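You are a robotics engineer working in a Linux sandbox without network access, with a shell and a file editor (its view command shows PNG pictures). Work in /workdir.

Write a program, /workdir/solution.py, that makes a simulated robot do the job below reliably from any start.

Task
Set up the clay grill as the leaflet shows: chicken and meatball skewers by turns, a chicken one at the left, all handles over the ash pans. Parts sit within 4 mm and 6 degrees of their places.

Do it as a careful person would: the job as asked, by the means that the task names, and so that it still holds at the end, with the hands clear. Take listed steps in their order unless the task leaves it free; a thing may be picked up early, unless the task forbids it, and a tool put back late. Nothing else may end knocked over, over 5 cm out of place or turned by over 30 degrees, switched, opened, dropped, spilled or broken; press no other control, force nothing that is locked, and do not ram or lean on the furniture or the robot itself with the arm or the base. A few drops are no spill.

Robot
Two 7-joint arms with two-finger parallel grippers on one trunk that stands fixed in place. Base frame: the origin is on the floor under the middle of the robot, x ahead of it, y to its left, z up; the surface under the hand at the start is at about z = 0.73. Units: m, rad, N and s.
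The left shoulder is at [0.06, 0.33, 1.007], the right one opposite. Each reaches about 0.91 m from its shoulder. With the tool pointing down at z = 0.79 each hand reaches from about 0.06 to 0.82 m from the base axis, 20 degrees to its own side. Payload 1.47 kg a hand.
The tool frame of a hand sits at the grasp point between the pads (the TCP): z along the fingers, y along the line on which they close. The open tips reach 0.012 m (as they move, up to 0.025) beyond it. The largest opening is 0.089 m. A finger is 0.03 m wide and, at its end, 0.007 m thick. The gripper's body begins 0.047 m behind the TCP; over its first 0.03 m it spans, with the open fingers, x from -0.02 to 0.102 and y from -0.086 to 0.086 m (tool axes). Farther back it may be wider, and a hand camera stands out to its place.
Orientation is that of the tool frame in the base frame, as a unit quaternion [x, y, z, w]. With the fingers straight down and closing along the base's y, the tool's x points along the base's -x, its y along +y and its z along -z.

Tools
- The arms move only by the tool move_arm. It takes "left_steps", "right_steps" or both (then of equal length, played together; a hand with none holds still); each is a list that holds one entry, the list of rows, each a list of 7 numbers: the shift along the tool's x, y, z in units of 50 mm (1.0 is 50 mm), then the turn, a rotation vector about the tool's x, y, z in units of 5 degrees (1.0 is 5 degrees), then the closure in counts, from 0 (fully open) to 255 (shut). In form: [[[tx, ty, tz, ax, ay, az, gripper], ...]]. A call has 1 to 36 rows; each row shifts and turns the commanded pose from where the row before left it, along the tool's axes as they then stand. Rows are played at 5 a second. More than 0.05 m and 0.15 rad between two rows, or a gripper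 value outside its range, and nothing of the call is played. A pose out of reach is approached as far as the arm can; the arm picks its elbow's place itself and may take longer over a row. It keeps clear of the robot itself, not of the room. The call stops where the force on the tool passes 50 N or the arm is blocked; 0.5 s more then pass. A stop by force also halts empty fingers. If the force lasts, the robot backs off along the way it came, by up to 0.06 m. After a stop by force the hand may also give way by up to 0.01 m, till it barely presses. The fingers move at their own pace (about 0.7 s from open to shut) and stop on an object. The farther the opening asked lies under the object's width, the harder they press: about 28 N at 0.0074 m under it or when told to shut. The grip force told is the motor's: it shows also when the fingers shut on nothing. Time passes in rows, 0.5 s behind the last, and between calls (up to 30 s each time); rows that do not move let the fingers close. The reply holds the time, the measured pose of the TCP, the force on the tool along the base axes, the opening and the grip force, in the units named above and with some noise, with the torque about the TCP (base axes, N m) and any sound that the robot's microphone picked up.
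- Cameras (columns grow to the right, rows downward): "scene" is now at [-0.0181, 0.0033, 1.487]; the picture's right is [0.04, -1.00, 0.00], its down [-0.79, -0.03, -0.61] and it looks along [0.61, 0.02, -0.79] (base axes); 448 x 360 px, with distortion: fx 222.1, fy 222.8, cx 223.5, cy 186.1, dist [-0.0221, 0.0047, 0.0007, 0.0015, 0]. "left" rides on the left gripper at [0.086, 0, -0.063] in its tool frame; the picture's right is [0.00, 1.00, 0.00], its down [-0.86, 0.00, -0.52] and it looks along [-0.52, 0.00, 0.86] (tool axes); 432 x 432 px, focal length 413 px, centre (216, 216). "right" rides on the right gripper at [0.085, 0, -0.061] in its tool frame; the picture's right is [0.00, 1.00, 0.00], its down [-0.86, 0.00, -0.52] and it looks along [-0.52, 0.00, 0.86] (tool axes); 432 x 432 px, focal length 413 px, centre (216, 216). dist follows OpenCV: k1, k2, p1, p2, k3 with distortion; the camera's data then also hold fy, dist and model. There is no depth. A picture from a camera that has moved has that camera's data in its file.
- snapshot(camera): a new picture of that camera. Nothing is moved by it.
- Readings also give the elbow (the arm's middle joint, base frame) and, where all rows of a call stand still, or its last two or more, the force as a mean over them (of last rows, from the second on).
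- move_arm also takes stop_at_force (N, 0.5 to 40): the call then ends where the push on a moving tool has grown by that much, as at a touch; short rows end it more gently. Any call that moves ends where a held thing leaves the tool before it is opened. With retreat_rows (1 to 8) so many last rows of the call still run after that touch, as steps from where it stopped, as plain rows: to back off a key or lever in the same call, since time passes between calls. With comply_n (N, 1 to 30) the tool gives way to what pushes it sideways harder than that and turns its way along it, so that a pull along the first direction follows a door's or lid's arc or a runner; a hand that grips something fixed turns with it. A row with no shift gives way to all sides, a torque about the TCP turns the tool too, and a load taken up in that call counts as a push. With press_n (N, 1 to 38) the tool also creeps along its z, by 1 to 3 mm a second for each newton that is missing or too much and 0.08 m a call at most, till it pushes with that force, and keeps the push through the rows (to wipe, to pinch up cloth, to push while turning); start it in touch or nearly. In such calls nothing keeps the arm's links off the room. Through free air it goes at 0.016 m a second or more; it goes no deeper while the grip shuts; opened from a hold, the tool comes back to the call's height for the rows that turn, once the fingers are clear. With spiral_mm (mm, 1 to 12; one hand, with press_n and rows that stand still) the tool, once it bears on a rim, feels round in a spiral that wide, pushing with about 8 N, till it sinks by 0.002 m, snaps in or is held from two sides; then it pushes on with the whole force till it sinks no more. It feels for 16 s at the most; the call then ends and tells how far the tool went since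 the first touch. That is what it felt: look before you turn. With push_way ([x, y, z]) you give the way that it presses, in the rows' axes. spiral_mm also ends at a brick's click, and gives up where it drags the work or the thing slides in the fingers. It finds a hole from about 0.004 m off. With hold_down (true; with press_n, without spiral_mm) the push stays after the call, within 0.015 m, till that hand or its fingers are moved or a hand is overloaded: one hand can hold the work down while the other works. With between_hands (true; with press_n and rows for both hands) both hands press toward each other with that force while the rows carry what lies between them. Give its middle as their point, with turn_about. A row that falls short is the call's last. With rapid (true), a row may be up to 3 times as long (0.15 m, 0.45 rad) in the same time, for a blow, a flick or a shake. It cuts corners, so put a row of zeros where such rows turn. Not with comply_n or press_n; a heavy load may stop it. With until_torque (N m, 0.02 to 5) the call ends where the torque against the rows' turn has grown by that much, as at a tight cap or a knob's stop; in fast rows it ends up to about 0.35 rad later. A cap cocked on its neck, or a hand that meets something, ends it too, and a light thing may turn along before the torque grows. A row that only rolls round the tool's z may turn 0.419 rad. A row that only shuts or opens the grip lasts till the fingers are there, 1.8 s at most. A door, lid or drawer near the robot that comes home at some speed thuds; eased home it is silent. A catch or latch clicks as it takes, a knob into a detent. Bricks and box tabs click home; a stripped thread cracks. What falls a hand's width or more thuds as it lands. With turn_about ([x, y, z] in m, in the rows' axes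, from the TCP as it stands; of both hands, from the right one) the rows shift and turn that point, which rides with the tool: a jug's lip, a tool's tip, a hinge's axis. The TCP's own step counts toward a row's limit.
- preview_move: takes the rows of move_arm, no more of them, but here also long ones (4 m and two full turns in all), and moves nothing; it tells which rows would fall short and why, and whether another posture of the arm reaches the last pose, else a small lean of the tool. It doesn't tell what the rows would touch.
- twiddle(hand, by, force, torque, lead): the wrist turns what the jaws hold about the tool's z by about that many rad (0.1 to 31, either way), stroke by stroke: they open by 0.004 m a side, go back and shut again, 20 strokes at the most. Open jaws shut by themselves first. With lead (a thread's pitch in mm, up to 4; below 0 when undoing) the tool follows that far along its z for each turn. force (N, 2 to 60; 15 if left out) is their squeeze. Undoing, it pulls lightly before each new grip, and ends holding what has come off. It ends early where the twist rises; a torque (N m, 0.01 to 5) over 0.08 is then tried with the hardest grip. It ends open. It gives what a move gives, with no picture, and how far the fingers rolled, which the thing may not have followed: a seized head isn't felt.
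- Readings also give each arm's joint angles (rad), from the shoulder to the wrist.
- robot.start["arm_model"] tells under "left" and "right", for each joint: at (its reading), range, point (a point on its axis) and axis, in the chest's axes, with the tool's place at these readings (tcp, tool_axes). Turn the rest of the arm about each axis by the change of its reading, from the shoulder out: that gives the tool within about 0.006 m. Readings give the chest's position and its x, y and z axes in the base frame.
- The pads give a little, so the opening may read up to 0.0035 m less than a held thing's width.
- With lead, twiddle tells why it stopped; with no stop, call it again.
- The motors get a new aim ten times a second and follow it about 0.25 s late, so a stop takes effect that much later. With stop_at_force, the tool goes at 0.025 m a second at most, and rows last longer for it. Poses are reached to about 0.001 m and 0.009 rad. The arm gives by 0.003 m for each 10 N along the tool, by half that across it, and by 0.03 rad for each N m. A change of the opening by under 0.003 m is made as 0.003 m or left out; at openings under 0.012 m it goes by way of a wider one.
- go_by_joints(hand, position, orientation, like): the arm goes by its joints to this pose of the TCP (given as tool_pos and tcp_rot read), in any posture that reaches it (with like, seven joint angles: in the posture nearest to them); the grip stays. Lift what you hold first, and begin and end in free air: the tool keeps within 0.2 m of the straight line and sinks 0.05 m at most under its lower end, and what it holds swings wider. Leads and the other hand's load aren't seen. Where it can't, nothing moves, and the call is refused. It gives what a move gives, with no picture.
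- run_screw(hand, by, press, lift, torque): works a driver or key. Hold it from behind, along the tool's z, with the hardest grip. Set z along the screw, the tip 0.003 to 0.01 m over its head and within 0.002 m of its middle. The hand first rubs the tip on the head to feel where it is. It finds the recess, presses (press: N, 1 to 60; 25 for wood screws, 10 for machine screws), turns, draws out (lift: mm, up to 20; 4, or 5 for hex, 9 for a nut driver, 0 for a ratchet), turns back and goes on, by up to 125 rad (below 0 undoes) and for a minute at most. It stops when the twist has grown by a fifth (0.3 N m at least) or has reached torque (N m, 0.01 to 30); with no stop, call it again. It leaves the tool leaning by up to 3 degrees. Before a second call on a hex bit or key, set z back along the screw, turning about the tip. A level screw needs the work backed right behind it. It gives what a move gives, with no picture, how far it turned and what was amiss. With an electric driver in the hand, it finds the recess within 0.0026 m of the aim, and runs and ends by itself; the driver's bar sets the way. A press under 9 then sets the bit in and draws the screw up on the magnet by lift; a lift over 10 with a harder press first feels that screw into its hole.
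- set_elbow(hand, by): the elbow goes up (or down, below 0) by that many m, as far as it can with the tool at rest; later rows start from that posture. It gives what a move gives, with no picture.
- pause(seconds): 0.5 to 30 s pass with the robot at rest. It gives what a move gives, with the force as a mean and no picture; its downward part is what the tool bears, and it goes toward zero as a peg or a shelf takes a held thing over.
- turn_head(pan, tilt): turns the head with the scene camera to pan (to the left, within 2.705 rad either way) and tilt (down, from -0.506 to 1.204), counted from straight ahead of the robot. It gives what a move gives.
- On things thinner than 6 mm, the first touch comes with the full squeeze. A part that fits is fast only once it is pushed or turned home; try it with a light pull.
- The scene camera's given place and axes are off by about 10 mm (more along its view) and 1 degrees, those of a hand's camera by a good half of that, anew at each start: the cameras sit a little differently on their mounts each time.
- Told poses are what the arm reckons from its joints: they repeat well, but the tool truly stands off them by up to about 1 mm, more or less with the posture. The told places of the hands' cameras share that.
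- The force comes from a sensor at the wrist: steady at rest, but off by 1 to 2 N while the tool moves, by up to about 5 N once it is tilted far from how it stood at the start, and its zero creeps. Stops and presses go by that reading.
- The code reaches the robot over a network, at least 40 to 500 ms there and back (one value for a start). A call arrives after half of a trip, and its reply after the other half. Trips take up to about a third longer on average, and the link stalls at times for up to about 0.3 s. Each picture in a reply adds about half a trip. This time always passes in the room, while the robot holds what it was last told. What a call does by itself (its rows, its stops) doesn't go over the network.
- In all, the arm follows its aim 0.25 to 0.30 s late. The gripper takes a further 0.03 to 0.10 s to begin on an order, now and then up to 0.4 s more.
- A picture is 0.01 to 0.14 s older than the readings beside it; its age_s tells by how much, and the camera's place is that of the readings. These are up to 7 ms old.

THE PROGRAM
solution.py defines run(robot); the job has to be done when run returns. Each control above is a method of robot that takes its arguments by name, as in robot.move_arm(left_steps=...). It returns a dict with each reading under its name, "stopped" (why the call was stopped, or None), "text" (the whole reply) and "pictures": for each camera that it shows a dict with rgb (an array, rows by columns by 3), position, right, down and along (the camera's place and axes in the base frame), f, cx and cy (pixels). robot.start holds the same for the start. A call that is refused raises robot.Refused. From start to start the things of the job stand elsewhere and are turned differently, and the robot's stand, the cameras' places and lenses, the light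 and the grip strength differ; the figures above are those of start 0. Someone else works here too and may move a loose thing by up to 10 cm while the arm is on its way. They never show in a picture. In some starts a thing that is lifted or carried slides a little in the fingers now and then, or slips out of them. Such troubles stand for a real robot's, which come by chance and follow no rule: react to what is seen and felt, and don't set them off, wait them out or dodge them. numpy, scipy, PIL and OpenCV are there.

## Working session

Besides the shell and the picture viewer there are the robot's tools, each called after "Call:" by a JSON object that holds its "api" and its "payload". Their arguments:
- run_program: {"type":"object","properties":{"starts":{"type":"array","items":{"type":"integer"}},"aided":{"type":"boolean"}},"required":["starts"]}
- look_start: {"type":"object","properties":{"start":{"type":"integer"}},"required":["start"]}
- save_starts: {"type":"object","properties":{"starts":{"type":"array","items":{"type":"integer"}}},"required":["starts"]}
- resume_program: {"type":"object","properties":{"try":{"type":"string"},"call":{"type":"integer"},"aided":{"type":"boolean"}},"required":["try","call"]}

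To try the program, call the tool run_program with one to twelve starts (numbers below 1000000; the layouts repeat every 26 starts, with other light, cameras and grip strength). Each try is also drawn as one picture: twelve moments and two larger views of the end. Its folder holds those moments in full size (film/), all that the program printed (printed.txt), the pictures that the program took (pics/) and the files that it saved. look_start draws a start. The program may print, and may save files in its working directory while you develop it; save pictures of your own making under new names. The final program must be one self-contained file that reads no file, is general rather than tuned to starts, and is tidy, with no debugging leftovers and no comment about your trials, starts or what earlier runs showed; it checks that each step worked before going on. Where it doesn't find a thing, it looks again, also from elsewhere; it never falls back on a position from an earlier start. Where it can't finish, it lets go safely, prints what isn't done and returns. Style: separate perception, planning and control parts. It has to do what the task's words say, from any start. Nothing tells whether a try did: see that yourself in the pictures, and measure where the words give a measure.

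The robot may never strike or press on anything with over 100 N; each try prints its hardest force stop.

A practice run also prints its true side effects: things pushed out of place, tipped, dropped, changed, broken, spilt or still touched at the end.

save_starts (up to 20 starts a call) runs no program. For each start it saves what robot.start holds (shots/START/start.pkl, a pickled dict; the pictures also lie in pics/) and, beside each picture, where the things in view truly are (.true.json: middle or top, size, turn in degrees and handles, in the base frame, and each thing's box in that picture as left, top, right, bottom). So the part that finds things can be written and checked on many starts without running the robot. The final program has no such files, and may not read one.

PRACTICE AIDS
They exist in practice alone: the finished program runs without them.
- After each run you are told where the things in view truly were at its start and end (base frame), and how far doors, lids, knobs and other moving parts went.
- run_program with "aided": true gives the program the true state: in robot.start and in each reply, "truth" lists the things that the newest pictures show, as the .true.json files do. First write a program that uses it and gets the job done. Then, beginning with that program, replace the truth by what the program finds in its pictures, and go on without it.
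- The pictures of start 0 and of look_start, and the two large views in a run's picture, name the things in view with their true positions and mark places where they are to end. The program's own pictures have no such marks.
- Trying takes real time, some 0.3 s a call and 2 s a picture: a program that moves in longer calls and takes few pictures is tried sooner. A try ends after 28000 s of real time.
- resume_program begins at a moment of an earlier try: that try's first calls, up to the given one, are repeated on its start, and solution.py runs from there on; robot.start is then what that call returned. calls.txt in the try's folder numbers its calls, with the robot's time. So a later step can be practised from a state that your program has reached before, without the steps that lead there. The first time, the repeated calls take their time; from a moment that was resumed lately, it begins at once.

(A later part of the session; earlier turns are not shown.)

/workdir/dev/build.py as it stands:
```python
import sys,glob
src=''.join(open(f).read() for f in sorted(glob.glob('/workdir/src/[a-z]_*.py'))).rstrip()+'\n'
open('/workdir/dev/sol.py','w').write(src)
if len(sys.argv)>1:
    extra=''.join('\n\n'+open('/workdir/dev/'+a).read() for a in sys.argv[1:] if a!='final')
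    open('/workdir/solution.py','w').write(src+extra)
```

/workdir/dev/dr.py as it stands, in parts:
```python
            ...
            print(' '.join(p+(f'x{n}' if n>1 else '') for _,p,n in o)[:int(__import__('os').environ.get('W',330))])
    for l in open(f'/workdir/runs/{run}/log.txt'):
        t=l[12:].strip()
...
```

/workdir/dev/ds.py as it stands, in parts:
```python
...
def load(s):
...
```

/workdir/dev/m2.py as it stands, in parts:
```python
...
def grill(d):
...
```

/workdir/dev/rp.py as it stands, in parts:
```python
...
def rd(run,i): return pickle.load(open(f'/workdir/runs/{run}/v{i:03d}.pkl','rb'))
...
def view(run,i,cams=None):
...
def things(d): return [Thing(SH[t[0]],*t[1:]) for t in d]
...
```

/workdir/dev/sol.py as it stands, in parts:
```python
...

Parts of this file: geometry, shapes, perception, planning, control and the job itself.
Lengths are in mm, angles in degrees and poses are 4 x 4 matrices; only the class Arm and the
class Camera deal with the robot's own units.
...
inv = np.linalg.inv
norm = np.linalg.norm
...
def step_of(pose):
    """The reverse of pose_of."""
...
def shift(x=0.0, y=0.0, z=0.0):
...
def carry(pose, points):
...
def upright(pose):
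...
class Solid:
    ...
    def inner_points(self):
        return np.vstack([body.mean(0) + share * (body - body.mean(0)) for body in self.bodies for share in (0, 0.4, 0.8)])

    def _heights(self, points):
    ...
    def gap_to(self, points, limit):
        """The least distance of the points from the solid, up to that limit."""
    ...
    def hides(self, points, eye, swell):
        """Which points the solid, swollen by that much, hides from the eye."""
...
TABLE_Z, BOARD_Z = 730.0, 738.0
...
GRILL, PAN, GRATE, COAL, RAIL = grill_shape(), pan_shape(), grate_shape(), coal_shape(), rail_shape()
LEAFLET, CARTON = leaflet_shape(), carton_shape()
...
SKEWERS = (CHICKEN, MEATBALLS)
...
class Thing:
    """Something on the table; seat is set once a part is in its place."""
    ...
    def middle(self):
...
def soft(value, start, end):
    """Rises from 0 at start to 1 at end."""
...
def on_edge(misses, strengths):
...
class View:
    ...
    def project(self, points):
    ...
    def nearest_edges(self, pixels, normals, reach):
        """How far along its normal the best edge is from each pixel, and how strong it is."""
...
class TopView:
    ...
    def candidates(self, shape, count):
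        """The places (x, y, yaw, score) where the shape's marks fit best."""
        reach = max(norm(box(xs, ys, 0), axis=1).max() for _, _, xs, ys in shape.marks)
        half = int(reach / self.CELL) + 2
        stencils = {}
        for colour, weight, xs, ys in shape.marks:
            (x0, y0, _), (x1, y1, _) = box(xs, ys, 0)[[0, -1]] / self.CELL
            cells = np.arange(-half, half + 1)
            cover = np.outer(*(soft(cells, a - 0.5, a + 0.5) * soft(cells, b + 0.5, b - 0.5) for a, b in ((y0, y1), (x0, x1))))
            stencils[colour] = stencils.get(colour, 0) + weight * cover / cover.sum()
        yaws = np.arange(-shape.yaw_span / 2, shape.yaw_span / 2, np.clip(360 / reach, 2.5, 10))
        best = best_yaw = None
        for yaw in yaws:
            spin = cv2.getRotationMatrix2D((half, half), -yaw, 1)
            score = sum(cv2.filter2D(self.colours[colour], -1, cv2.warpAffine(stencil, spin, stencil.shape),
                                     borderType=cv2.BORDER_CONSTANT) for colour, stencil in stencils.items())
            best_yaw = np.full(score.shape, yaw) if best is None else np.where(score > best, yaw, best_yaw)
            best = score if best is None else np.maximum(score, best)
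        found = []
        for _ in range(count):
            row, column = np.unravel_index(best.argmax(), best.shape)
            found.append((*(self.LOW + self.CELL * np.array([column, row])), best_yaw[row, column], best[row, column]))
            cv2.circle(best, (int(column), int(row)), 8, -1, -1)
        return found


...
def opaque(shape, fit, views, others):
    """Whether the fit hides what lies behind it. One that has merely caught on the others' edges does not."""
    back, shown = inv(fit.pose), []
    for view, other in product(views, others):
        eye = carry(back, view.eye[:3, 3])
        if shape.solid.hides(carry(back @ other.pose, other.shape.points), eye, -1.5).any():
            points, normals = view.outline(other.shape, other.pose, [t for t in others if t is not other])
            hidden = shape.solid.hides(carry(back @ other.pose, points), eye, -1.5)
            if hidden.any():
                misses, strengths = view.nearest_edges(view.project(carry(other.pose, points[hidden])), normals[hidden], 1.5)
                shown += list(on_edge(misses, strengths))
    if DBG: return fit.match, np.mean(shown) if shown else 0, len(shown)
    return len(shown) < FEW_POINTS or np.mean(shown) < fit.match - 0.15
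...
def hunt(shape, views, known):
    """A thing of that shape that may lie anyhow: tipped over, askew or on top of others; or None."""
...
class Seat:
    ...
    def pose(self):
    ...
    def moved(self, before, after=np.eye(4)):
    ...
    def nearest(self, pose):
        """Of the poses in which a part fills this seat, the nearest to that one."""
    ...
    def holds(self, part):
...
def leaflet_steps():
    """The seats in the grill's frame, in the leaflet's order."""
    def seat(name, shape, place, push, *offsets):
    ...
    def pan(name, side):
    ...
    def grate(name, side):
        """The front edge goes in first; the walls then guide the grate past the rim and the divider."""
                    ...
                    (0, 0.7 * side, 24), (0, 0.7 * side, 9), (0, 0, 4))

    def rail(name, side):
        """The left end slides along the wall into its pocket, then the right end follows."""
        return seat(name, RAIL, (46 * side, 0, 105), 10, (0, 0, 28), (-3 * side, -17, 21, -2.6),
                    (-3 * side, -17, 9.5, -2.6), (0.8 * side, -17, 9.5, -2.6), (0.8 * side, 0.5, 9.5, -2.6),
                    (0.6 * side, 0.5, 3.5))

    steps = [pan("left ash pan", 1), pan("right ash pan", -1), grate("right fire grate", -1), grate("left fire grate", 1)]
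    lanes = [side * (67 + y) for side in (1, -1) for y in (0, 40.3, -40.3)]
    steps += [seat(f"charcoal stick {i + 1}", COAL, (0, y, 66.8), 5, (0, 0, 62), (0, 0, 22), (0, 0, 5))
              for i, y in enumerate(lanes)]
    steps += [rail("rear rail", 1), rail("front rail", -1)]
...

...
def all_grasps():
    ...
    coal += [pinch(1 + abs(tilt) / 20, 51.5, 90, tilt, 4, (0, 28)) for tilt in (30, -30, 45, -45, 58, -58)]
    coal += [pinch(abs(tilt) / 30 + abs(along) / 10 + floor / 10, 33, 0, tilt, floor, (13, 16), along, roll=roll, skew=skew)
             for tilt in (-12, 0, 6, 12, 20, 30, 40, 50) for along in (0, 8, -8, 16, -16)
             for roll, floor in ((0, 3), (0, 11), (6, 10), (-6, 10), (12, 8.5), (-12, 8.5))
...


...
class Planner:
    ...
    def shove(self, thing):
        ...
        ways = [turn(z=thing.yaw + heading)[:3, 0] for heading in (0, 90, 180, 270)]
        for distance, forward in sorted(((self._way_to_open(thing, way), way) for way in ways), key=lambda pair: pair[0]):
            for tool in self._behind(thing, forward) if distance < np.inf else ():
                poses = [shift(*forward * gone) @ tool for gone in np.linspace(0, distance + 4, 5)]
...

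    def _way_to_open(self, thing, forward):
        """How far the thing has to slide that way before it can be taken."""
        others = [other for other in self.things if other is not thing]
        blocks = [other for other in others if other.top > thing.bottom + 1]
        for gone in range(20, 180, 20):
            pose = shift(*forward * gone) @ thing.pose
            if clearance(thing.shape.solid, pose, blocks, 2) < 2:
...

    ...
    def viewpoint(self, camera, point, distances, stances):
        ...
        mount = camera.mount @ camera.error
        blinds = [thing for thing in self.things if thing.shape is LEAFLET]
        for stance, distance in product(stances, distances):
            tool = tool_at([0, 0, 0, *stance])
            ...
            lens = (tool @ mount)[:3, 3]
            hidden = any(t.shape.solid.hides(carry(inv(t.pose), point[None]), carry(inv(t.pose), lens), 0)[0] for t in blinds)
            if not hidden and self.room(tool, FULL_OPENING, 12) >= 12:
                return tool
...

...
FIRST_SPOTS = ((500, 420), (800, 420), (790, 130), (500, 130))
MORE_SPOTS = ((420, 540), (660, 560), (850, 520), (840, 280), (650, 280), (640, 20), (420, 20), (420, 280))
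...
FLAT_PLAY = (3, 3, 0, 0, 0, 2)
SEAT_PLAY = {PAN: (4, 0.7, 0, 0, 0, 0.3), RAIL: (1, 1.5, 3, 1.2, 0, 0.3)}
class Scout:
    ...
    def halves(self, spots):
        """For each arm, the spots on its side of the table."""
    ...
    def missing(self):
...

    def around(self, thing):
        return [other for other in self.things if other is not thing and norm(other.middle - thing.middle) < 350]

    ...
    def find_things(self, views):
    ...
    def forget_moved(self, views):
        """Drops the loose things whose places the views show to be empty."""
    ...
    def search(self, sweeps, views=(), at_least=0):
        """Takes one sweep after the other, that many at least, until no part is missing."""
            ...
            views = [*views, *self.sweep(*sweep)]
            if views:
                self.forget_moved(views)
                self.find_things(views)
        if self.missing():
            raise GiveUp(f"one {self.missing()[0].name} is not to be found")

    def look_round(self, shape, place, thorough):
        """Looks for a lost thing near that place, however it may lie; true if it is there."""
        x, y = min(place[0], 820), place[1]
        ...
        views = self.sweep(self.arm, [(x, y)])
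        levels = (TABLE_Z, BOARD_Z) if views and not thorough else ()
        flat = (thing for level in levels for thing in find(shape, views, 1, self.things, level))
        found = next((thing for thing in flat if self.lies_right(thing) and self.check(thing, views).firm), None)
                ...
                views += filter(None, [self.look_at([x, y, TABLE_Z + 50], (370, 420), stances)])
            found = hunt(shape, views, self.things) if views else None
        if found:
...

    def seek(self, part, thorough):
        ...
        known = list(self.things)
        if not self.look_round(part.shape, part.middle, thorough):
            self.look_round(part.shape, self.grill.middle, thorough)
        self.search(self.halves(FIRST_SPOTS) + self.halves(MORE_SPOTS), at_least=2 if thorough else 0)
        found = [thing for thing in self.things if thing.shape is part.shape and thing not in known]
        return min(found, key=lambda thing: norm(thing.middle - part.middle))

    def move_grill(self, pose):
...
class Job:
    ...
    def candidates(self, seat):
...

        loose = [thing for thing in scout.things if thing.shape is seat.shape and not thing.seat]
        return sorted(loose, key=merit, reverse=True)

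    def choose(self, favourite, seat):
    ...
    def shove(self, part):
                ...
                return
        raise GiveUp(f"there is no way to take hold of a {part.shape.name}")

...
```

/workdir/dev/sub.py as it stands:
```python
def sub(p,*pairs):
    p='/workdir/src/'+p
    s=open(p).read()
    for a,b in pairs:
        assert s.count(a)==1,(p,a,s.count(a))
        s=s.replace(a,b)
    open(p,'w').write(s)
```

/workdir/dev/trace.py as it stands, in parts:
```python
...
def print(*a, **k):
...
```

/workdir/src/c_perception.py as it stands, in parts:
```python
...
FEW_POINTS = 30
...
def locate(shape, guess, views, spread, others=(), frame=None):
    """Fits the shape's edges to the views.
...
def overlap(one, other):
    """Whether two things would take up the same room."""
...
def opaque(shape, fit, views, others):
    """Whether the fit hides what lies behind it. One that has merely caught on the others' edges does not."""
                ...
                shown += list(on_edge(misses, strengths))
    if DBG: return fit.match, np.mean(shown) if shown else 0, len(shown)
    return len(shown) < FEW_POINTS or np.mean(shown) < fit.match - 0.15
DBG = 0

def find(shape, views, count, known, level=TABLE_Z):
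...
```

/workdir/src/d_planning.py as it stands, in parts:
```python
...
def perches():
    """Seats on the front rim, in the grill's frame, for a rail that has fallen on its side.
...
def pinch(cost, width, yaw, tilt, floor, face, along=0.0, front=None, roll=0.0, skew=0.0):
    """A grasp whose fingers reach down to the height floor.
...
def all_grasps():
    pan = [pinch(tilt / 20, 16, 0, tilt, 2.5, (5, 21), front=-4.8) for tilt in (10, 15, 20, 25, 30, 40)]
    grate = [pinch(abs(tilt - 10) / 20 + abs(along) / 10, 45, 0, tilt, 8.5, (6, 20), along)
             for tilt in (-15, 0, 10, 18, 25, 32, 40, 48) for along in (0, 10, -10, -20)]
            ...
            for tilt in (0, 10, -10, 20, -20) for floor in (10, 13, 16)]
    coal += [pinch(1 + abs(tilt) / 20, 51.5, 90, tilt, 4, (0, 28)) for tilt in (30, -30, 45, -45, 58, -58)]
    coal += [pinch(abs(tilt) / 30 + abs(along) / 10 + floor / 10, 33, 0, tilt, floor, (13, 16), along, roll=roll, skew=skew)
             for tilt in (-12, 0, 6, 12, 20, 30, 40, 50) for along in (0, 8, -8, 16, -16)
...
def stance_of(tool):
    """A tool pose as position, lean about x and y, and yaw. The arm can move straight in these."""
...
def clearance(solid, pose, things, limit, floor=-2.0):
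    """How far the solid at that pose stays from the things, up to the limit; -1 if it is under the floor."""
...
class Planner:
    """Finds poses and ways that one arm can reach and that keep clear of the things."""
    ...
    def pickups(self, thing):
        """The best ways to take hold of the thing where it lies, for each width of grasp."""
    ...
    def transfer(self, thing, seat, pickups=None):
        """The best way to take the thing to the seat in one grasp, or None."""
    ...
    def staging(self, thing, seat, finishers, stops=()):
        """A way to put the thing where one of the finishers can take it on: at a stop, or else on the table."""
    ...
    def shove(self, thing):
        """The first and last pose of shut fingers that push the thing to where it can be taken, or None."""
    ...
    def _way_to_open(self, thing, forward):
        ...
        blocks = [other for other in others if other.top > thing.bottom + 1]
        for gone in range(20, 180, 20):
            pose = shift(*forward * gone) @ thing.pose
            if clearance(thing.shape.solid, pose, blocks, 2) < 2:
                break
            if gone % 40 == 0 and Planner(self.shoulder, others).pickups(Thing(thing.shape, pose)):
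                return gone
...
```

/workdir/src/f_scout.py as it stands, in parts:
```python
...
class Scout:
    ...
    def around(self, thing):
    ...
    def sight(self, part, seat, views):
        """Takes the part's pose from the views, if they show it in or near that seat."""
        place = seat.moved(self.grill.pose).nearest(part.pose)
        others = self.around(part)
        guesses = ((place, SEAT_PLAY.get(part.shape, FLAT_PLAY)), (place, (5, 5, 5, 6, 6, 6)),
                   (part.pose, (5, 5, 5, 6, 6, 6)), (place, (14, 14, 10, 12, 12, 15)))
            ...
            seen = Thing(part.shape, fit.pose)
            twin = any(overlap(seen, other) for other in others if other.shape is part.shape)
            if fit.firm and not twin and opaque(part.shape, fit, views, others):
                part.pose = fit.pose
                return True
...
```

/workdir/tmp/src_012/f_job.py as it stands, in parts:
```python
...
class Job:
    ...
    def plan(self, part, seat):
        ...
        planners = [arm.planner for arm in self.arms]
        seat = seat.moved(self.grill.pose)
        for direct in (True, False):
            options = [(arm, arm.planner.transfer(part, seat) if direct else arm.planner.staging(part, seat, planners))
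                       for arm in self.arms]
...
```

```bash
cd /workdir/dev; python3 - <<'E'
from sub import sub
sub('c_perception.py',
("""    if DBG: return fit.match, np.mean(shown) if shown else 0, len(shown)
    return len(shown) < FEW_POINTS or np.mean(shown) < fit.match - 0.15
DBG = 0
""","""    return len(shown) < 8 or np.mean(shown) < fit.match - 0.15

"""))
E
python3 build.py >/dev/null
cat > t23.py <<'E'
# overlap / opaque outcome for real seated parts and phantoms
from rp import *
from multiprocessing import Pool
from collections import Counter
def work(run):
    out=[]; n=len(glob.glob(f'/workdir/runs/{run}/v*.pkl'))
    for i in range(17,n+1):
        d=rd(run,i); T=things(d['things'])
        if not T or not d['fits'] or d['fits'][0]['shape']!='grill' or d['pos'][2]<1000: continue
        G=d['fits'][0]['pose']; ch=G@inv(T[0].pose)
        for t in T:
            if t is T[0] or t.middle[2]>770: t.pose=ch@t.pose
        v=view(run,i); steps=leaflet_steps()
        mes=[[t for t in T if t.shape is s.shape and norm(t.middle-carry(G@s.pose,s.shape.middle))<12] for s in steps]
        nxt=[j for j,m in enumerate(mes) if not m][:1]; cur=steps[(nxt or [18])[0]-1].shape
        for j,(s,me) in enumerate(zip(steps,mes)):
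            if not((me and (s.shape is cur or {s.shape,cur}<=set(SKEWERS))) or j in nxt): continue
            place=G@s.pose; others=[t for t in T if t not in me and norm(t.middle-place[:3,3])<350]
            for k,(guess,spread) in enumerate(((place,SEAT_PLAY.get(s.shape,FLAT_PLAY)),(place,(5,5,5,6,6,6)),(place,(14,14,10,12,12,15)))):
                if me and k: break
                f=locate(s.shape,guess,[v],spread,others); th=Thing(s.shape,f.pose)
                if not f.firm: continue
                ov=[o.shape.name[:5] for o in others if overlap(th,o)]
                g=min(o.shape.solid.gap_to(carry(inv(o.pose)@th.pose,th.shape.solid.inner_points),3) for o in others)
                out.append((s.shape.name,bool(me),bool(s.moved(G).holds(th)),bool(ov),bool(opaque(s.shape,f,[v],others)),g,run,i))
    return out
if __name__=='__main__':
    runs=[r.split('/')[-1] for r in glob.glob('/workdir/runs/01[24]_*')]
    with Pool(2) as p: R=sum(p.map(work,runs),[])
    print('name real holds overlaps opaque')
    for k,n in sorted(Counter(r[:5] for r in R).items()): print(k,n,'gap',np.percentile([r[5] for r in R if r[:5]==k],[0,50,100]).round(1))
E
time python3 t23.py
```

```text
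name real holds overlaps opaque
('ash pan', False, False, False, True) 1 gap [-1.4 -1.4 -1.4]
('ash pan', False, False, True, False) 19 gap [-8.1 -6.9 -2. ]
('ash pan', False, False, True, True) 14 gap [-10.9  -4.9  -2.4]
('ash pan', False, True, False, False) 2 gap [-0.5 -0.5 -0.4]
('ash pan', True, True, False, True) 47 gap [0.4 0.7 0.7]
('ash pan', True, True, True, True) 2 gap [-1.7 -1.7 -1.7]
('charcoal stick', False, False, False, False) 49 gap [-1.3  0.2  3. ]
('charcoal stick', False, False, True, False) 46 gap [-13.4  -2.1  -1.5]
('charcoal stick', False, False, True, True) 14 gap [-14.1 -11.5  -2.3]
('charcoal stick', False, True, False, False) 1 gap [2.5 2.5 2.5]
('charcoal stick', True, True, False, True) 367 gap [2.1 3.  3. ]
('chicken skewer', False, False, False, False) 3 gap [-1.4 -1.2 -0.8]
('chicken skewer', False, False, True, False) 24 gap [-10.9  -4.8  -2.2]
('chicken skewer', True, True, False, True) 190 gap [1.9 3.  3. ]
('fire grate', True, True, False, True) 44 gap [0.6 0.6 0.6]
('meatball skewer', False, False, False, False) 1 gap [-0.5 -0.5 -0.5]
('meatball skewer', False, False, True, False) 8 gap [-9.3 -6.1 -1.6]
('meatball skewer', False, False, True, True) 10 gap [-9.9 -8.5 -7. ]
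('meatball skewer', True, True, False, True) 76 gap [1.8 3.  3. ]
('skewer rail', False, False, False, False) 38 gap [-1.   1.1  3. ]
('skewer rail', False, False, True, False) 17 gap [-10.7  -5.   -3.4]
('skewer rail', True, True, False, True) 46 gap [1.2 1.9 2.4]
real	0m58.034s
user	1m38.514s
sys	0m4.276s
```

```bash
cd /workdir/dev; python3 - <<'E'
from sub import sub
sub('f_scout.py',
("""        place = seat.moved(self.grill.pose).nearest(part.pose)
        others = self.around(part)
""","""        seat = seat.moved(self.grill.pose)
        place, others = seat.nearest(part.pose), self.around(part)
"""),
("""            twin = any(overlap(seen, other) for other in others if other.shape is part.shape)
            if fit.firm and not twin and opaque(part.shape, fit, views, others):
""","""            rivals = [other for other in others if other.shape is part.shape] if seat.holds(seen) else others
            if fit.firm and not any(overlap(seen, other) for other in rivals) and opaque(part.shape, fit, views, others):
"""))
E
python3 build.py >/dev/null; W=260 python3 dr.py 016_start56 016_start57 016_start58 016_start59
```

```text
== 016_start56
left ash pan: drop H19(461,151,757 y-7 u-2,1,10)
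right ash pan: !t_get_hold_of_it F drop H31(464,-127,761 y-7 u3,-0,10) !shove-x2 !SKIP take hold of a ash pan
right fire grate: drop H44-
left fire grate: drop F
coal 1: drop
coal 2: drop H78(649,172,815 y-6 u-0,0,10) !SKIP ld of a charcoal stick
coal 3: drop F
coal 2: !SKIP ld of a charcoal stick
coal 4: drop H93(739,-160,748 y-41 u-1,-1,10)
coal 2: !SKIP ld of a charcoal stick
coal 5: drop F
coal 2: !SKIP ld of a charcoal stick
coal 6: drop F
coal 2: !SKIP ld of a charcoal stick
rear rail: drop F !t_does_not_go_in H134(386,76,741 y-25 u0,-0,10) !t_does_not_go_in H150(386,77,741 y-26 u0,0,10) !t_does_not_go_in H166(388,76,741 y-26 u-0,0,10) !t_does_not_go_in H182(386,77,740 y-25 u0,0,10) !t_does_not_go_in H198(387,76,741 y-26 u0,-0,10)
== 016_start57
right ash pan: drop F
right fire grate: drop H29(622,-55,856 y1 u-0,0,10)
left fire grate: drop
coal 1: drop F
coal 2: drop F
coal 3: drop F
coal 4: drop
coal 5: drop F
coal 6: !shove-x2 !SKIP ld of a charcoal stick
rear rail: drop !SKIP ail is not to be found
front rail: drop !ing_on_their_wayx2 !t_get_hold_of_it !SKIP  hold of a skewer rail
chicken 1: drop !ing_on_their_way !SKIP wer is not to be found
chicken 3: drop !ers_as_it_should H145(392,57,742 y-1 u1,-0,10) !ing_on_their_way H158(621,266,749 y2 u0,0,10) !t_get_hold_of_it H171(620,269,749 y15 u0,-0,10) !shove- !shove+ H183(621,269,749 y15 u-0,-0,10) !shove- !shove+ H195(621,270,750 y15 u-0,0,10) !shov
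chicken 5: !shove+ F !shove+ F drop H226(597,163,850 y-259 u2,-4,9) !SKIP ld of a chicken skewer
meatball 2: drop H231(600,61,857 y-31 u-1,1,10)
== 016_start58
left ash pan: drop F
right ash pan: !shove+ F drop H27(443,141,755 y13 u-2,-0,10)
left fire grate: drop H38(722,415,758 y14 u0,-3,10)
coal 1: drop F
coal 2: drop F
coal 3: drop
coal 4: drop F
coal 5: drop F
coal 6: drop !t_get_hold_of_it !SKIP ld of a charcoal stick
front rail: drop F
chicken 1: !not_where_it_was F drop H99(566,364,753 y-13 u0,2,10) !t_get_hold_of_it H113(568,367,752 y-10 u-0,-3,10) !not_where_it_was H126- !SKIP wer is not to be found
chicken 3: drop F
chicken 5: drop
meatball 2: drop
meatball 4: drop
meatball 6: !grill_is_set_up.
== 016_start59
right ash pan: drop F !not_where_it_was H25(468,-320,754 y-18 u-0,3,10)
right fire grate: drop H41(735,-225,745 y-10 u-1,-0,10)
coal 1: drop H56-
coal 2: drop
coal 3: drop !SKIP ld of a charcoal stick
coal 4: drop F
coal 2: !t_does_not_go_in F !t_does_not_go_in H96(478,60,744 y-2 u0,-0,10) !t_does_not_go_in H112(478,60,744 y-2 u0,-0,10) !t_does_not_go_in H128(479,60,744 y-2 u0,-0,10) !t_does_not_go_in H144(479,59,744 y-3 u0,-0,10) !t_does_not_go_in H160(479,57,744 y-4 u0,
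coal 3: H197(622,41,854 y5 u1,0,10) !t_get_hold_of_it !SKIP ld of a charcoal stick
coal 5: drop F
coal 2: !SKIP ld of a charcoal stick
```

```bash
cd /workdir/dev; cat > t24.py <<'E'
# cases of run 016 with no plan: try the present planner
from rp import *
import re,sys
cases=[]
for st in (56,57,58,59):
    run=f'016_start{st}'; seen=set(); last=None; vid=0; pend=None; first=None
    for l in open(f'/workdir/runs/{run}/log.txt'):
        t=l[12:].strip()
        if t.startswith('INSTALL'): seat=re.sub(r' wall.*','',t[8:]); first=None
        if t.startswith('view'):
            vid=int(t.split()[1]); first=None
            if pend: cases.append((run,vid,*pend)); pend=None
        if t.startswith('plan') and first is None:
            first=[float(x) for x in re.findall(r'-?\d+\.\d+',t.split('s',1)[1])[:6]]
        if 'SKIP' in t and 'no way' in t and (seat,tuple(np.round(first[:2],-1))) not in seen:
            seen.add((seat,tuple(np.round(first[:2],-1)))); pend=(seat,first,vid)
out=[]
for run,vid,sn,p,pv in cases:
    T=things(rd(run,vid)['things']); seat=[s for s in leaflet_steps() if s.name==sn][0]
    part=min((t for t in T if t.shape is seat.shape),key=lambda t:norm(t.pose[:3,3]-p[:3])); part.seat=None
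    out.append((run,pv,sn,[(t.shape.name,t.pose,bool(t.seat)) for t in T],T.index(part)))
    print(run[-2:],pv,sn,'in grill frame',step_of(inv(T[0].pose)@part.pose).round(0),'mid',carry(inv(T[0].pose),part.middle).round(0),'d',norm(part.pose[:3,3]-p[:3]).round(1))
pickle.dump(out,open('/tmp/nop.pkl','wb'))
E
python3 t24.py
```

```text
Traceback (most recent call last):
  File "/workdir/dev/t24.py", line 15, in <module>
    if 'SKIP' in t and 'no way' in t and (seat,tuple(np.round(first[:2],-1))) not in seen:
                                                              ~~~~~^^^^
TypeError: 'NoneType' object is not subscriptable
```

```bash
cd /workdir/dev; grep -n -B4 "SKIP.*no way" ../runs/016_start56/log.txt | cut -c1-170 | head -16;  grep -n "SKIP" ../runs/016_start5[6-9]/log.txt | cut -c20-150
```

```text
185-[157  287.9]   FOUND [('ash pan', array([419.3, -121.9, 735.4, -1.6, -15.5, -7.2]))] dropped ['ash pan']
186-[157  287.9]   plan 0.0s [419.3 -121.9 735.4 -1.6 -15.5 -7.2] None
187-[157  287.9] PRINT shove 0s None
188-[157  287.9] PRINT shove 0s None
189:[157  287.9] PRINT SKIP right ash pan there is no way to take hold of a ash pan
--
404-[337  608.8]   plan 7.9s [801.3 244.9 730.0 0.0 0.0 -7.2] None
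405-[337  608.8]   plan 8.7s [765.0 -106.0 730.0 0.0 0.0 -0.5] None
406-[337  608.8]   plan 6.9s [776.1 -149.7 730.0 0.0 0.0 -31.6] None
407-[337  608.8]   plan 7.2s [747.7 -221.6 730.0 0.0 0.0 -42.3] None
408:[337  608.8] PRINT SKIP charcoal stick 2 there is no way to take hold of a charcoal stick
--
468-[374  704.2]   plan 2.1s [609.3 166.9 796.3 -23.0 0.8 -5.8] None
469-[374  704.2]   plan 9.4s [765.0 -106.0 730.0 0.0 0.0 -0.5] None
470-[374  704.2]   plan 7.5s [776.1 -149.7 730.0 0.0 0.0 -31.6] None
471-[374  704.2]   plan 7.8s [747.7 -221.6 730.0 0.0 0.0 -42.3] None
/log.txt:189:[157  287.9] PRINT SKIP right ash pan there is no way to take hold of a ash pan
/log.txt:408:[337  608.8] PRINT SKIP charcoal stick 2 there is no way to take hold of a charcoal stick
/log.txt:472:[374  704.2] PRINT SKIP charcoal stick 2 there is no way to take hold of a charcoal stick
/log.txt:546:[428  822.1] PRINT SKIP charcoal stick 2 there is no way to take hold of a charcoal stick
/log.txt:612:[468  911.2] PRINT SKIP charcoal stick 2 there is no way to take hold of a charcoal stick
/log.txt:674:[505  987.2] PRINT SKIP charcoal stick 2 there is no way to take hold of a charcoal stick
/log.txt:1274:[1046 1905.0] PRINT SKIP rear rail the rear rail does not go into its place
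/log.txt:1448:[1164 2142.5] PRINT SKIP front rail the front rail does not go into its place
/log.txt:1695:[1319 2396.4] PRINT SKIP chicken skewer in notch 5 the chicken skewer in notch 5 does not go into its place
/log.txt:1933:[1507 2679.0] PRINT SKIP chicken skewer in notch 5 one chicken skewer is not to be found
/log.txt:524:[361  769.1] PRINT SKIP charcoal stick 6 there is no way to take hold of a charcoal stick
/log.txt:611:[455  944.7] PRINT SKIP rear rail one skewer rail is not to be found
/log.txt:694:[507 1065.8] PRINT SKIP front rail there is no way to take hold of a skewer rail
/log.txt:796:[607 1252.5] PRINT SKIP chicken skewer in notch 1 one chicken skewer is not to be found
/log.txt:1103:[922 1884.3] PRINT SKIP chicken skewer in notch 3 the chicken skewer in notch 3 does not go into its place
/log.txt:1176:[966 1973.3] PRINT SKIP chicken skewer in notch 5 there is no way to take hold of a chicken skewer
/log.txt:1444:[1178 2369.5] PRINT SKIP meatball skewer in notch 2 there is no free spot on the table
/log.txt:1937:[1625 3209.3] PRINT SKIP meatball skewer in notch 4 the meatball skewer in notch 4 does not go into its place
/log.txt:1952:[1632 3226.4] PRINT SKIP meatball skewer in notch 6 there is no way to take hold of a meatball skewer
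/log.txt:577:[401  777.1] PRINT SKIP charcoal stick 6 there is no way to take hold of a charcoal stick
/log.txt:842:[658 1201.1] PRINT SKIP chicken skewer in notch 1 one chicken skewer is not to be found
/log.txt:399:[310  561.1] PRINT SKIP charcoal stick 3 there is no way to take hold of a charcoal stick
/log.txt:1033:[859 1411.5] PRINT SKIP charcoal stick 2 the charcoal stick 2 does not go into its place
/log.txt:1125:[916 1531.7] PRINT SKIP charcoal stick 3 there is no way to take hold of a charcoal stick
/log.txt:1196:[958 1628.6] PRINT SKIP charcoal stick 2 there is no way to take hold of a charcoal stick
```

```bash
cd /workdir/dev; sed -i "s/t=l\[12:\].strip()/t=l.split(']',1)[-1].strip()/" t24.py dr.py; python3 t24.py
```

```text
56 41 right ash pan in grill frame [-184. -205.    6.   -1.  -16.   -2.] mid [-139. -206.   31.] d 0.0
56 83 charcoal stick 2 in grill frame [ 17. 108.  71.   1.   0.  -0.] mid [ 17. 108.  85.] d 0.1
56 90 charcoal stick 2 in grill frame [-23.  99.  66. -23.  -0.  -1.] mid [-23. 105.  80.] d 0.0
57 72 charcoal stick 6 in grill frame [  69. -169.    1.    0.    0.   -4.] mid [  69. -169.   15.] d 0.0
57 109 front rail in grill frame [-43.   1.  97.  -5. -12.  -0.] mid [-45.   2. 108.] d 0.0
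57 227 chicken skewer in notch 5 in grill frame [ -1. 118. 115.  -5. -31. 100.] mid [ -1. 102. 121.] d 0.0
58 80 charcoal stick 6 in grill frame [  10.  -23.   61.    2.   -4. -180.] mid [ 10. -23.  76.] d 0.1
59 72 charcoal stick 3 in grill frame [-17.  19.  58. -10.  11. 179.] mid [-19.  21.  72.] d 0.1
59 199 charcoal stick 3 in grill frame [-28.   1. 120.  10. -12.   1.] mid [-30.  -1. 133.] d 0.0
```

```bash
cd /workdir/dev; python3 - <<'E'
from sub import sub
sub('d_planning.py',
("""    pan = [pinch(tilt / 20, 16, 0, tilt, 2.5, (5, 21), front=-4.8) for tilt in (10, 15, 20, 25, 30, 40)]
""","""    pan = [pinch(tilt / 20 + (floor - 2.5) / 2, 16, 0, tilt, floor, (5, 21), front=-4.8)
           for tilt in (10, 15, 20, 25, 30, 40) for floor in (2.5, 7, 11)]
"""),
("""    coal += [pinch(1 + abs(tilt) / 20, 51.5, 90, tilt, 4, (0, 28)) for tilt in (30, -30, 45, -45, 58, -58)]
""","""    coal += [pinch(1 + abs(tilt) / 20 + abs(along) / 8, 51.5, 90, tilt, 4, (0, 28), along)
             for tilt in (20, -20, 30, -30, 45, -45, 58, -58) for along in (0, -6 * np.sign(tilt))]
"""),
("""        for gone in range(20, 180, 20):
            pose = shift(*forward * gone) @ thing.pose
            if clearance(thing.shape.solid, pose, blocks, 2) < 2:
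                break
""","""        blocks = [(other, clearance(thing.shape.solid, thing.pose, [other], 2.5) - 0.5) for other in blocks]
        for gone in range(20, 180, 20):
            pose = shift(*forward * gone) @ thing.pose
            if any(clearance(thing.shape.solid, pose, [other], 2) < gap for other, gap in blocks):
                break
"""))
E
python3 build.py >/dev/null
cat > t25.py <<'E'
from rp import *
import sys
C=pickle.load(open('/tmp/nop.pkl','rb'))
for k,(run,pv,sn,W,i) in enumerate(C):
    if sys.argv[1:] and str(k) not in sys.argv[1:]: continue
    T=things(W); r=T[i]; G=T[0].pose; seat=[s for s in leaflet_steps() if s.name==sn][0].moved(G)
    pls=[Planner(np.array([60,s*330,1007.]),T) for s in (1,-1)]
    stops=[p.moved(G) for p in perches() if r.shape is RAIL and not upright(r.pose)]
    for pl in pls:
        t=time.time(); pk=pl.pickups(r); print(k,run[-2:],pv,sn[:9],len(pk),end=' ')
        tr=pk and (pl.transfer(r,seat) or pl.staging(r,seat,pls,stops))
        print(tr and (tr.goal.name,round(tr.cost,1),tr.pickup.opening,stance_of(r.pose@tr.pickup.approach).round(),stance_of(tr.goal.pose@tr.pickup.hold).round()),'%.1f'%(time.time()-t),end='')
        if not tr and r.bottom<745: t=time.time(); w=pl.shove(r); print('   shove',w and (stance_of(w[0]).round(),w[1][:3,3].round()),'%.1f'%(time.time()-t),end='')
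        print()
E
python3 t25.py
```

```text
0 56 41 right ash 12 ('right ash pan', np.float64(3.3), np.float64(32.0), array([ 387., -117.,  762.,   -4.,  -25.,   -7.]), array([517.,   7., 801.,  -1., -10.,  -6.])) 0.1
0 56 41 right ash 12 ('right ash pan', np.float64(3.3), np.float64(32.0), array([ 387., -117.,  762.,   -4.,  -25.,   -7.]), array([517.,   7., 801.,  -1., -10.,  -6.])) 0.1
1 56 83 charcoal  0 [] 1.5
1 56 83 charcoal  0 [] 0.4
2 56 90 charcoal  0 [] 1.3
2 56 90 charcoal  0 [] 0.1
3 57 72 charcoal  0 [] 0.6   shove None 0.6
3 57 72 charcoal  5 ('free spot', np.float64(5.2), np.float64(67.5), array([ 672., -116.,  761.,   30.,   -1.,   87.]), array([ 660., -350.,  761.,  -30.,   -1.,  -89.])) 4.5
4 57 109 front rai 0 [] 0.3
4 57 109 front rai 0 [] 0.2
5 57 227 chicken s 0 [] 0.1
5 57 227 chicken s 0 [] 0.1
6 58 80 charcoal  0 [] 1.4
6 58 80 charcoal  0 [] 1.2
7 59 72 charcoal  0 [] 1.5
7 59 72 charcoal  0 [] 1.2
8 59 199 charcoal  34 None 9.2
8 59 199 charcoal  35 None 5.4
```

```bash
cd /workdir/dev; python3 - <<'E'
from sub import sub
sub('f_scout.py',
("""        if not self.look_round(part.shape, part.middle, thorough):
            self.look_round(part.shape, self.grill.middle, thorough)
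        self.search(self.halves(FIRST_SPOTS) + self.halves(MORE_SPOTS), at_least=2 if thorough else 0)
        found = [thing for thing in self.things if thing.shape is part.shape and thing not in known]
        return min(found, key=lambda thing: norm(thing.middle - part.middle))
""","""        for place in (part.middle, self.grill.middle):
            if part.shape in self.missing():
                self.look_round(part.shape, place, thorough)
        self.search(self.halves(FIRST_SPOTS) + self.halves(MORE_SPOTS), at_least=2 if thorough else 0)
        return min(self.loose(part.shape), key=lambda thing: (thing in known, norm(thing.middle - part.middle)))
"""),
('''however it may lie; true if it is there."""''','''however it may lie."""'''),
("""            self.forget_moved(views)
        return found is not None
""","""            self.forget_moved(views)
"""),
("""    def around(self, thing):
""","""    def loose(self, shape):
        return [thing for thing in self.things if thing.shape is shape and not thing.seat]

    def around(self, thing):
"""),
("""        levels = (TABLE_Z, BOARD_Z) if views and not thorough else ()
""","""        levels = () if thorough else (TABLE_Z, BOARD_Z)
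"""),
("hunt(shape, views, self.things) if views else None","hunt(shape, views, self.things)"),
("""            if views:
                self.forget_moved(views)
                self.find_things(views)
""","""            self.forget_moved(views)
            self.find_things(views)
"""))
sub('g_job.py',
("""        loose = [thing for thing in scout.things if thing.shape is seat.shape and not thing.seat]
        return sorted(loose, key=merit, reverse=True)
""","""        return sorted(scout.loose(seat.shape), key=merit, reverse=True)
"""),
("no way to take hold of a {","no way to take hold of the {"))
sub('c_perception.py',
("""marks fit best.\"\"\"
""","""marks fit best.\"\"\"
        if not self.colours:
            return []
"""))
E
python3 build.py >/dev/null; awk 'length>120{print FILENAME": "FNR": "length}' ../src/*.py; python3 -m pyflakes sol.py 2>&1 | head; python3 sv.py 4 1 56:82:84 56:83:84 56:89:91 56:90:91 58:79:81 58:80:81 59:71:73 59:72:73
```

```text
../src/a_geometry.py: 116: 123
../src/c_perception.py: 274: 127
../src/c_perception.py: 308: 125
../src/d_planning.py: 69: 122
../src/d_planning.py: 131: 124
../src/d_planning.py: 297: 122
../src/d_planning.py: 341: 126
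../src/f_scout.py: 201: 121
python3.13: No module named pyflakes
```

View /tmp/m.png

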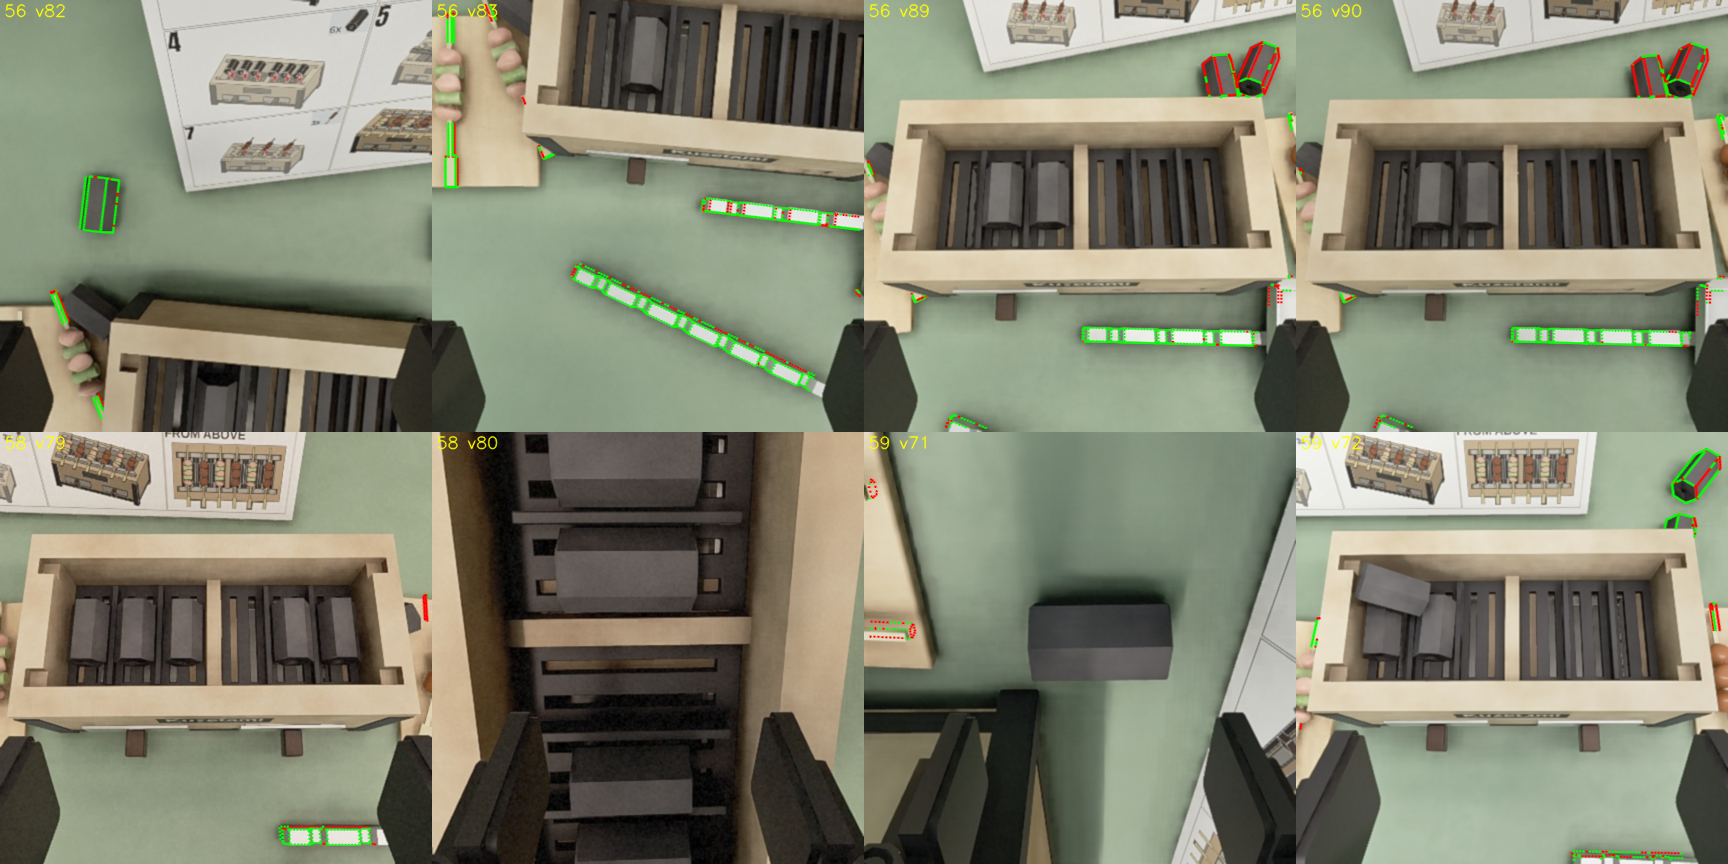

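```bash
cd /workdir/dev; python3 - <<'E'
from sub import sub
sub('a_geometry.py',
("""        return np.vstack([body.mean(0) + share * (body - body.mean(0)) for body in self.bodies for share in (0, 0.4, 0.8)])
""","""        return np.vstack([share * body + (1 - share) * body.mean(0) for body in self.bodies for share in (0, 0.4, 0.8)])
"""),
("""Parts of this file: geometry, shapes, perception, planning, control and the job itself.
""","""Parts of this file: geometry, shapes, perception, planning, control, looking round and the job.
"""))
sub('c_perception.py',
("""            cover = np.outer(*(soft(cells, a - 0.5, a + 0.5) * soft(cells, b + 0.5, b - 0.5) for a, b in ((y0, y1), (x0, x1))))
""","""            cover = np.outer(*(soft(cells - low, -0.5, 0.5) * soft(high - cells, -0.5, 0.5)
                               for low, high in ((y0, y1), (x0, x1))))
"""),
("""                misses, strengths = view.nearest_edges(view.project(carry(other.pose, points[hidden])), normals[hidden], 1.5)
                shown += list(on_edge(misses, strengths))
""","""                pixels = view.project(carry(other.pose, points[hidden]))
                shown += list(on_edge(*view.nearest_edges(pixels, normals[hidden], 1.5)))
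"""),
("""                if fit.firm and merit > most and not any(overlap(thing, other) for other in known) \\
                        and opaque(shape, fit, views, known):
""","""                clash = any(overlap(thing, other) for other in known)
                if fit.firm and merit > most and not clash and opaque(shape, fit, views, known):
"""))
sub('d_planning.py',
("""    steps = [pan("left ash pan", 1), pan("right ash pan", -1), grate("right fire grate", -1), grate("left fire grate", 1)]
""","""    steps = [pan("left ash pan", 1), pan("right ash pan", -1)]
    steps += [grate("right fire grate", -1), grate("left fire grate", 1)]
"""),
("""    coal += [pinch(abs(tilt) / 30 + abs(along) / 10 + floor / 10, 33, 0, tilt, floor, (13, 16), along, roll=roll, skew=skew)
""","""    coal += [pinch(abs(tilt) / 30 + (abs(along) + floor) / 10, 33, 0, tilt, floor, (13, 16), along, None, roll, skew)
"""),
("""        for distance, forward in sorted(((self._way_to_open(thing, way), way) for way in ways), key=lambda pair: pair[0]):
""","""        pushes = [(self._way_to_open(thing, way), way) for way in ways]
        for distance, forward in sorted(pushes, key=lambda push: push[0]):
"""),
("""        blocks = [other for other in others if other.top > thing.bottom + 1]
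        blocks = [(other, clearance(thing.shape.solid, thing.pose, [other], 2.5) - 0.5) for other in blocks]
""","""        blocks = [(other, clearance(thing.shape.solid, thing.pose, [other], 2.5) - 0.5)
                  for other in others if other.top > thing.bottom + 1]
"""),
("""        blinds = [thing for thing in self.things if thing.shape is LEAFLET]
""","""        leaflets = [inv(thing.pose) for thing in self.things if thing.shape is LEAFLET]
"""),
("""            hidden = any(t.shape.solid.hides(carry(inv(t.pose), point[None]), carry(inv(t.pose), lens), 0)[0] for t in blinds)
""","""            hidden = any(LEAFLET.solid.hides(carry(back, point[None]), carry(back, lens), 0)[0] for back in leaflets)
"""))
sub('f_scout.py',
("""            if fit.firm and not any(overlap(seen, other) for other in rivals) and opaque(part.shape, fit, views, others):
""","""            clash = any(overlap(seen, other) for other in rivals)
            if fit.firm and not clash and opaque(part.shape, fit, views, others):
"""))
E
python3 build.py >/dev/null; awk 'length>120{print FILENAME": "FNR": "length}' ../src/*.py; python3 - <<'E'
import ast,re
s=open('/workdir/dev/sol.py').read(); t=ast.parse(s)
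names=set()
for n in ast.walk(t):
    if isinstance(n,(ast.FunctionDef,ast.ClassDef)): names.add(n.name)
for n in t.body:
    if isinstance(n,ast.Assign):
        for x in ast.walk(n.targets[0]):
            if isinstance(x,ast.Name): names.add(x.id)
    if isinstance(n,(ast.Import,ast.ImportFrom)):
        for a in n.names: names.add((a.asname or a.name))
print([n for n in names if len(re.findall(r'\b'+n+r'\b',s))<2])
E
python3 t19.py; python3 build.py trace.py x6.py; rm -rf ../tmp/src_017; cp -r ../src ../tmp/src_017
```

```text
[]
014_start36 18 ('rim', np.float64(1.6), np.float64(38.0), array([590.25,  -1.36, 872.49,   1.12,  -1.9 , -57.41]), array([ 543.18, -120.59,  855.69,   -0.46,  -90.  ,  -90.29])) 0.5
014_start36 30 ('rim', np.float64(1.5), np.float64(38.0), array([542.85,  72.78, 872.36,   1.12,  -1.9 , 122.59]), array([544.93, 223.4 , 855.69,  -0.46, -90.  ,  89.71])) 0.5
013_start27 0 None 0.2
   shove (array([502.13, -99.22, 761.65,  30.  , -30.  ,  80.75]), array([458.7 , -92.15, 761.65])) 1.5
013_start27 0 None 0.2
   shove (array([502.13, -99.22, 761.65,  30.  , -30.  ,  80.75]), array([458.7 , -92.15, 761.65])) 1.5
013_start28 16 ('right ash pan', np.float64(1.1), np.float64(32.0), array([387.16, 100.64, 788.75,   1.22,  -3.81,   3.36]), array([541.09, -23.14, 797.06,   1.09, -14.96,   4.18])) 0.1
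013_start28 16 ('right ash pan', np.float64(1.1), np.float64(32.0), array([387.16, 100.64, 788.75,   1.22,  -3.81,   3.36]), array([541.09, -23.14, 797.06,   1.09, -14.96,   4.18])) 0.1
```

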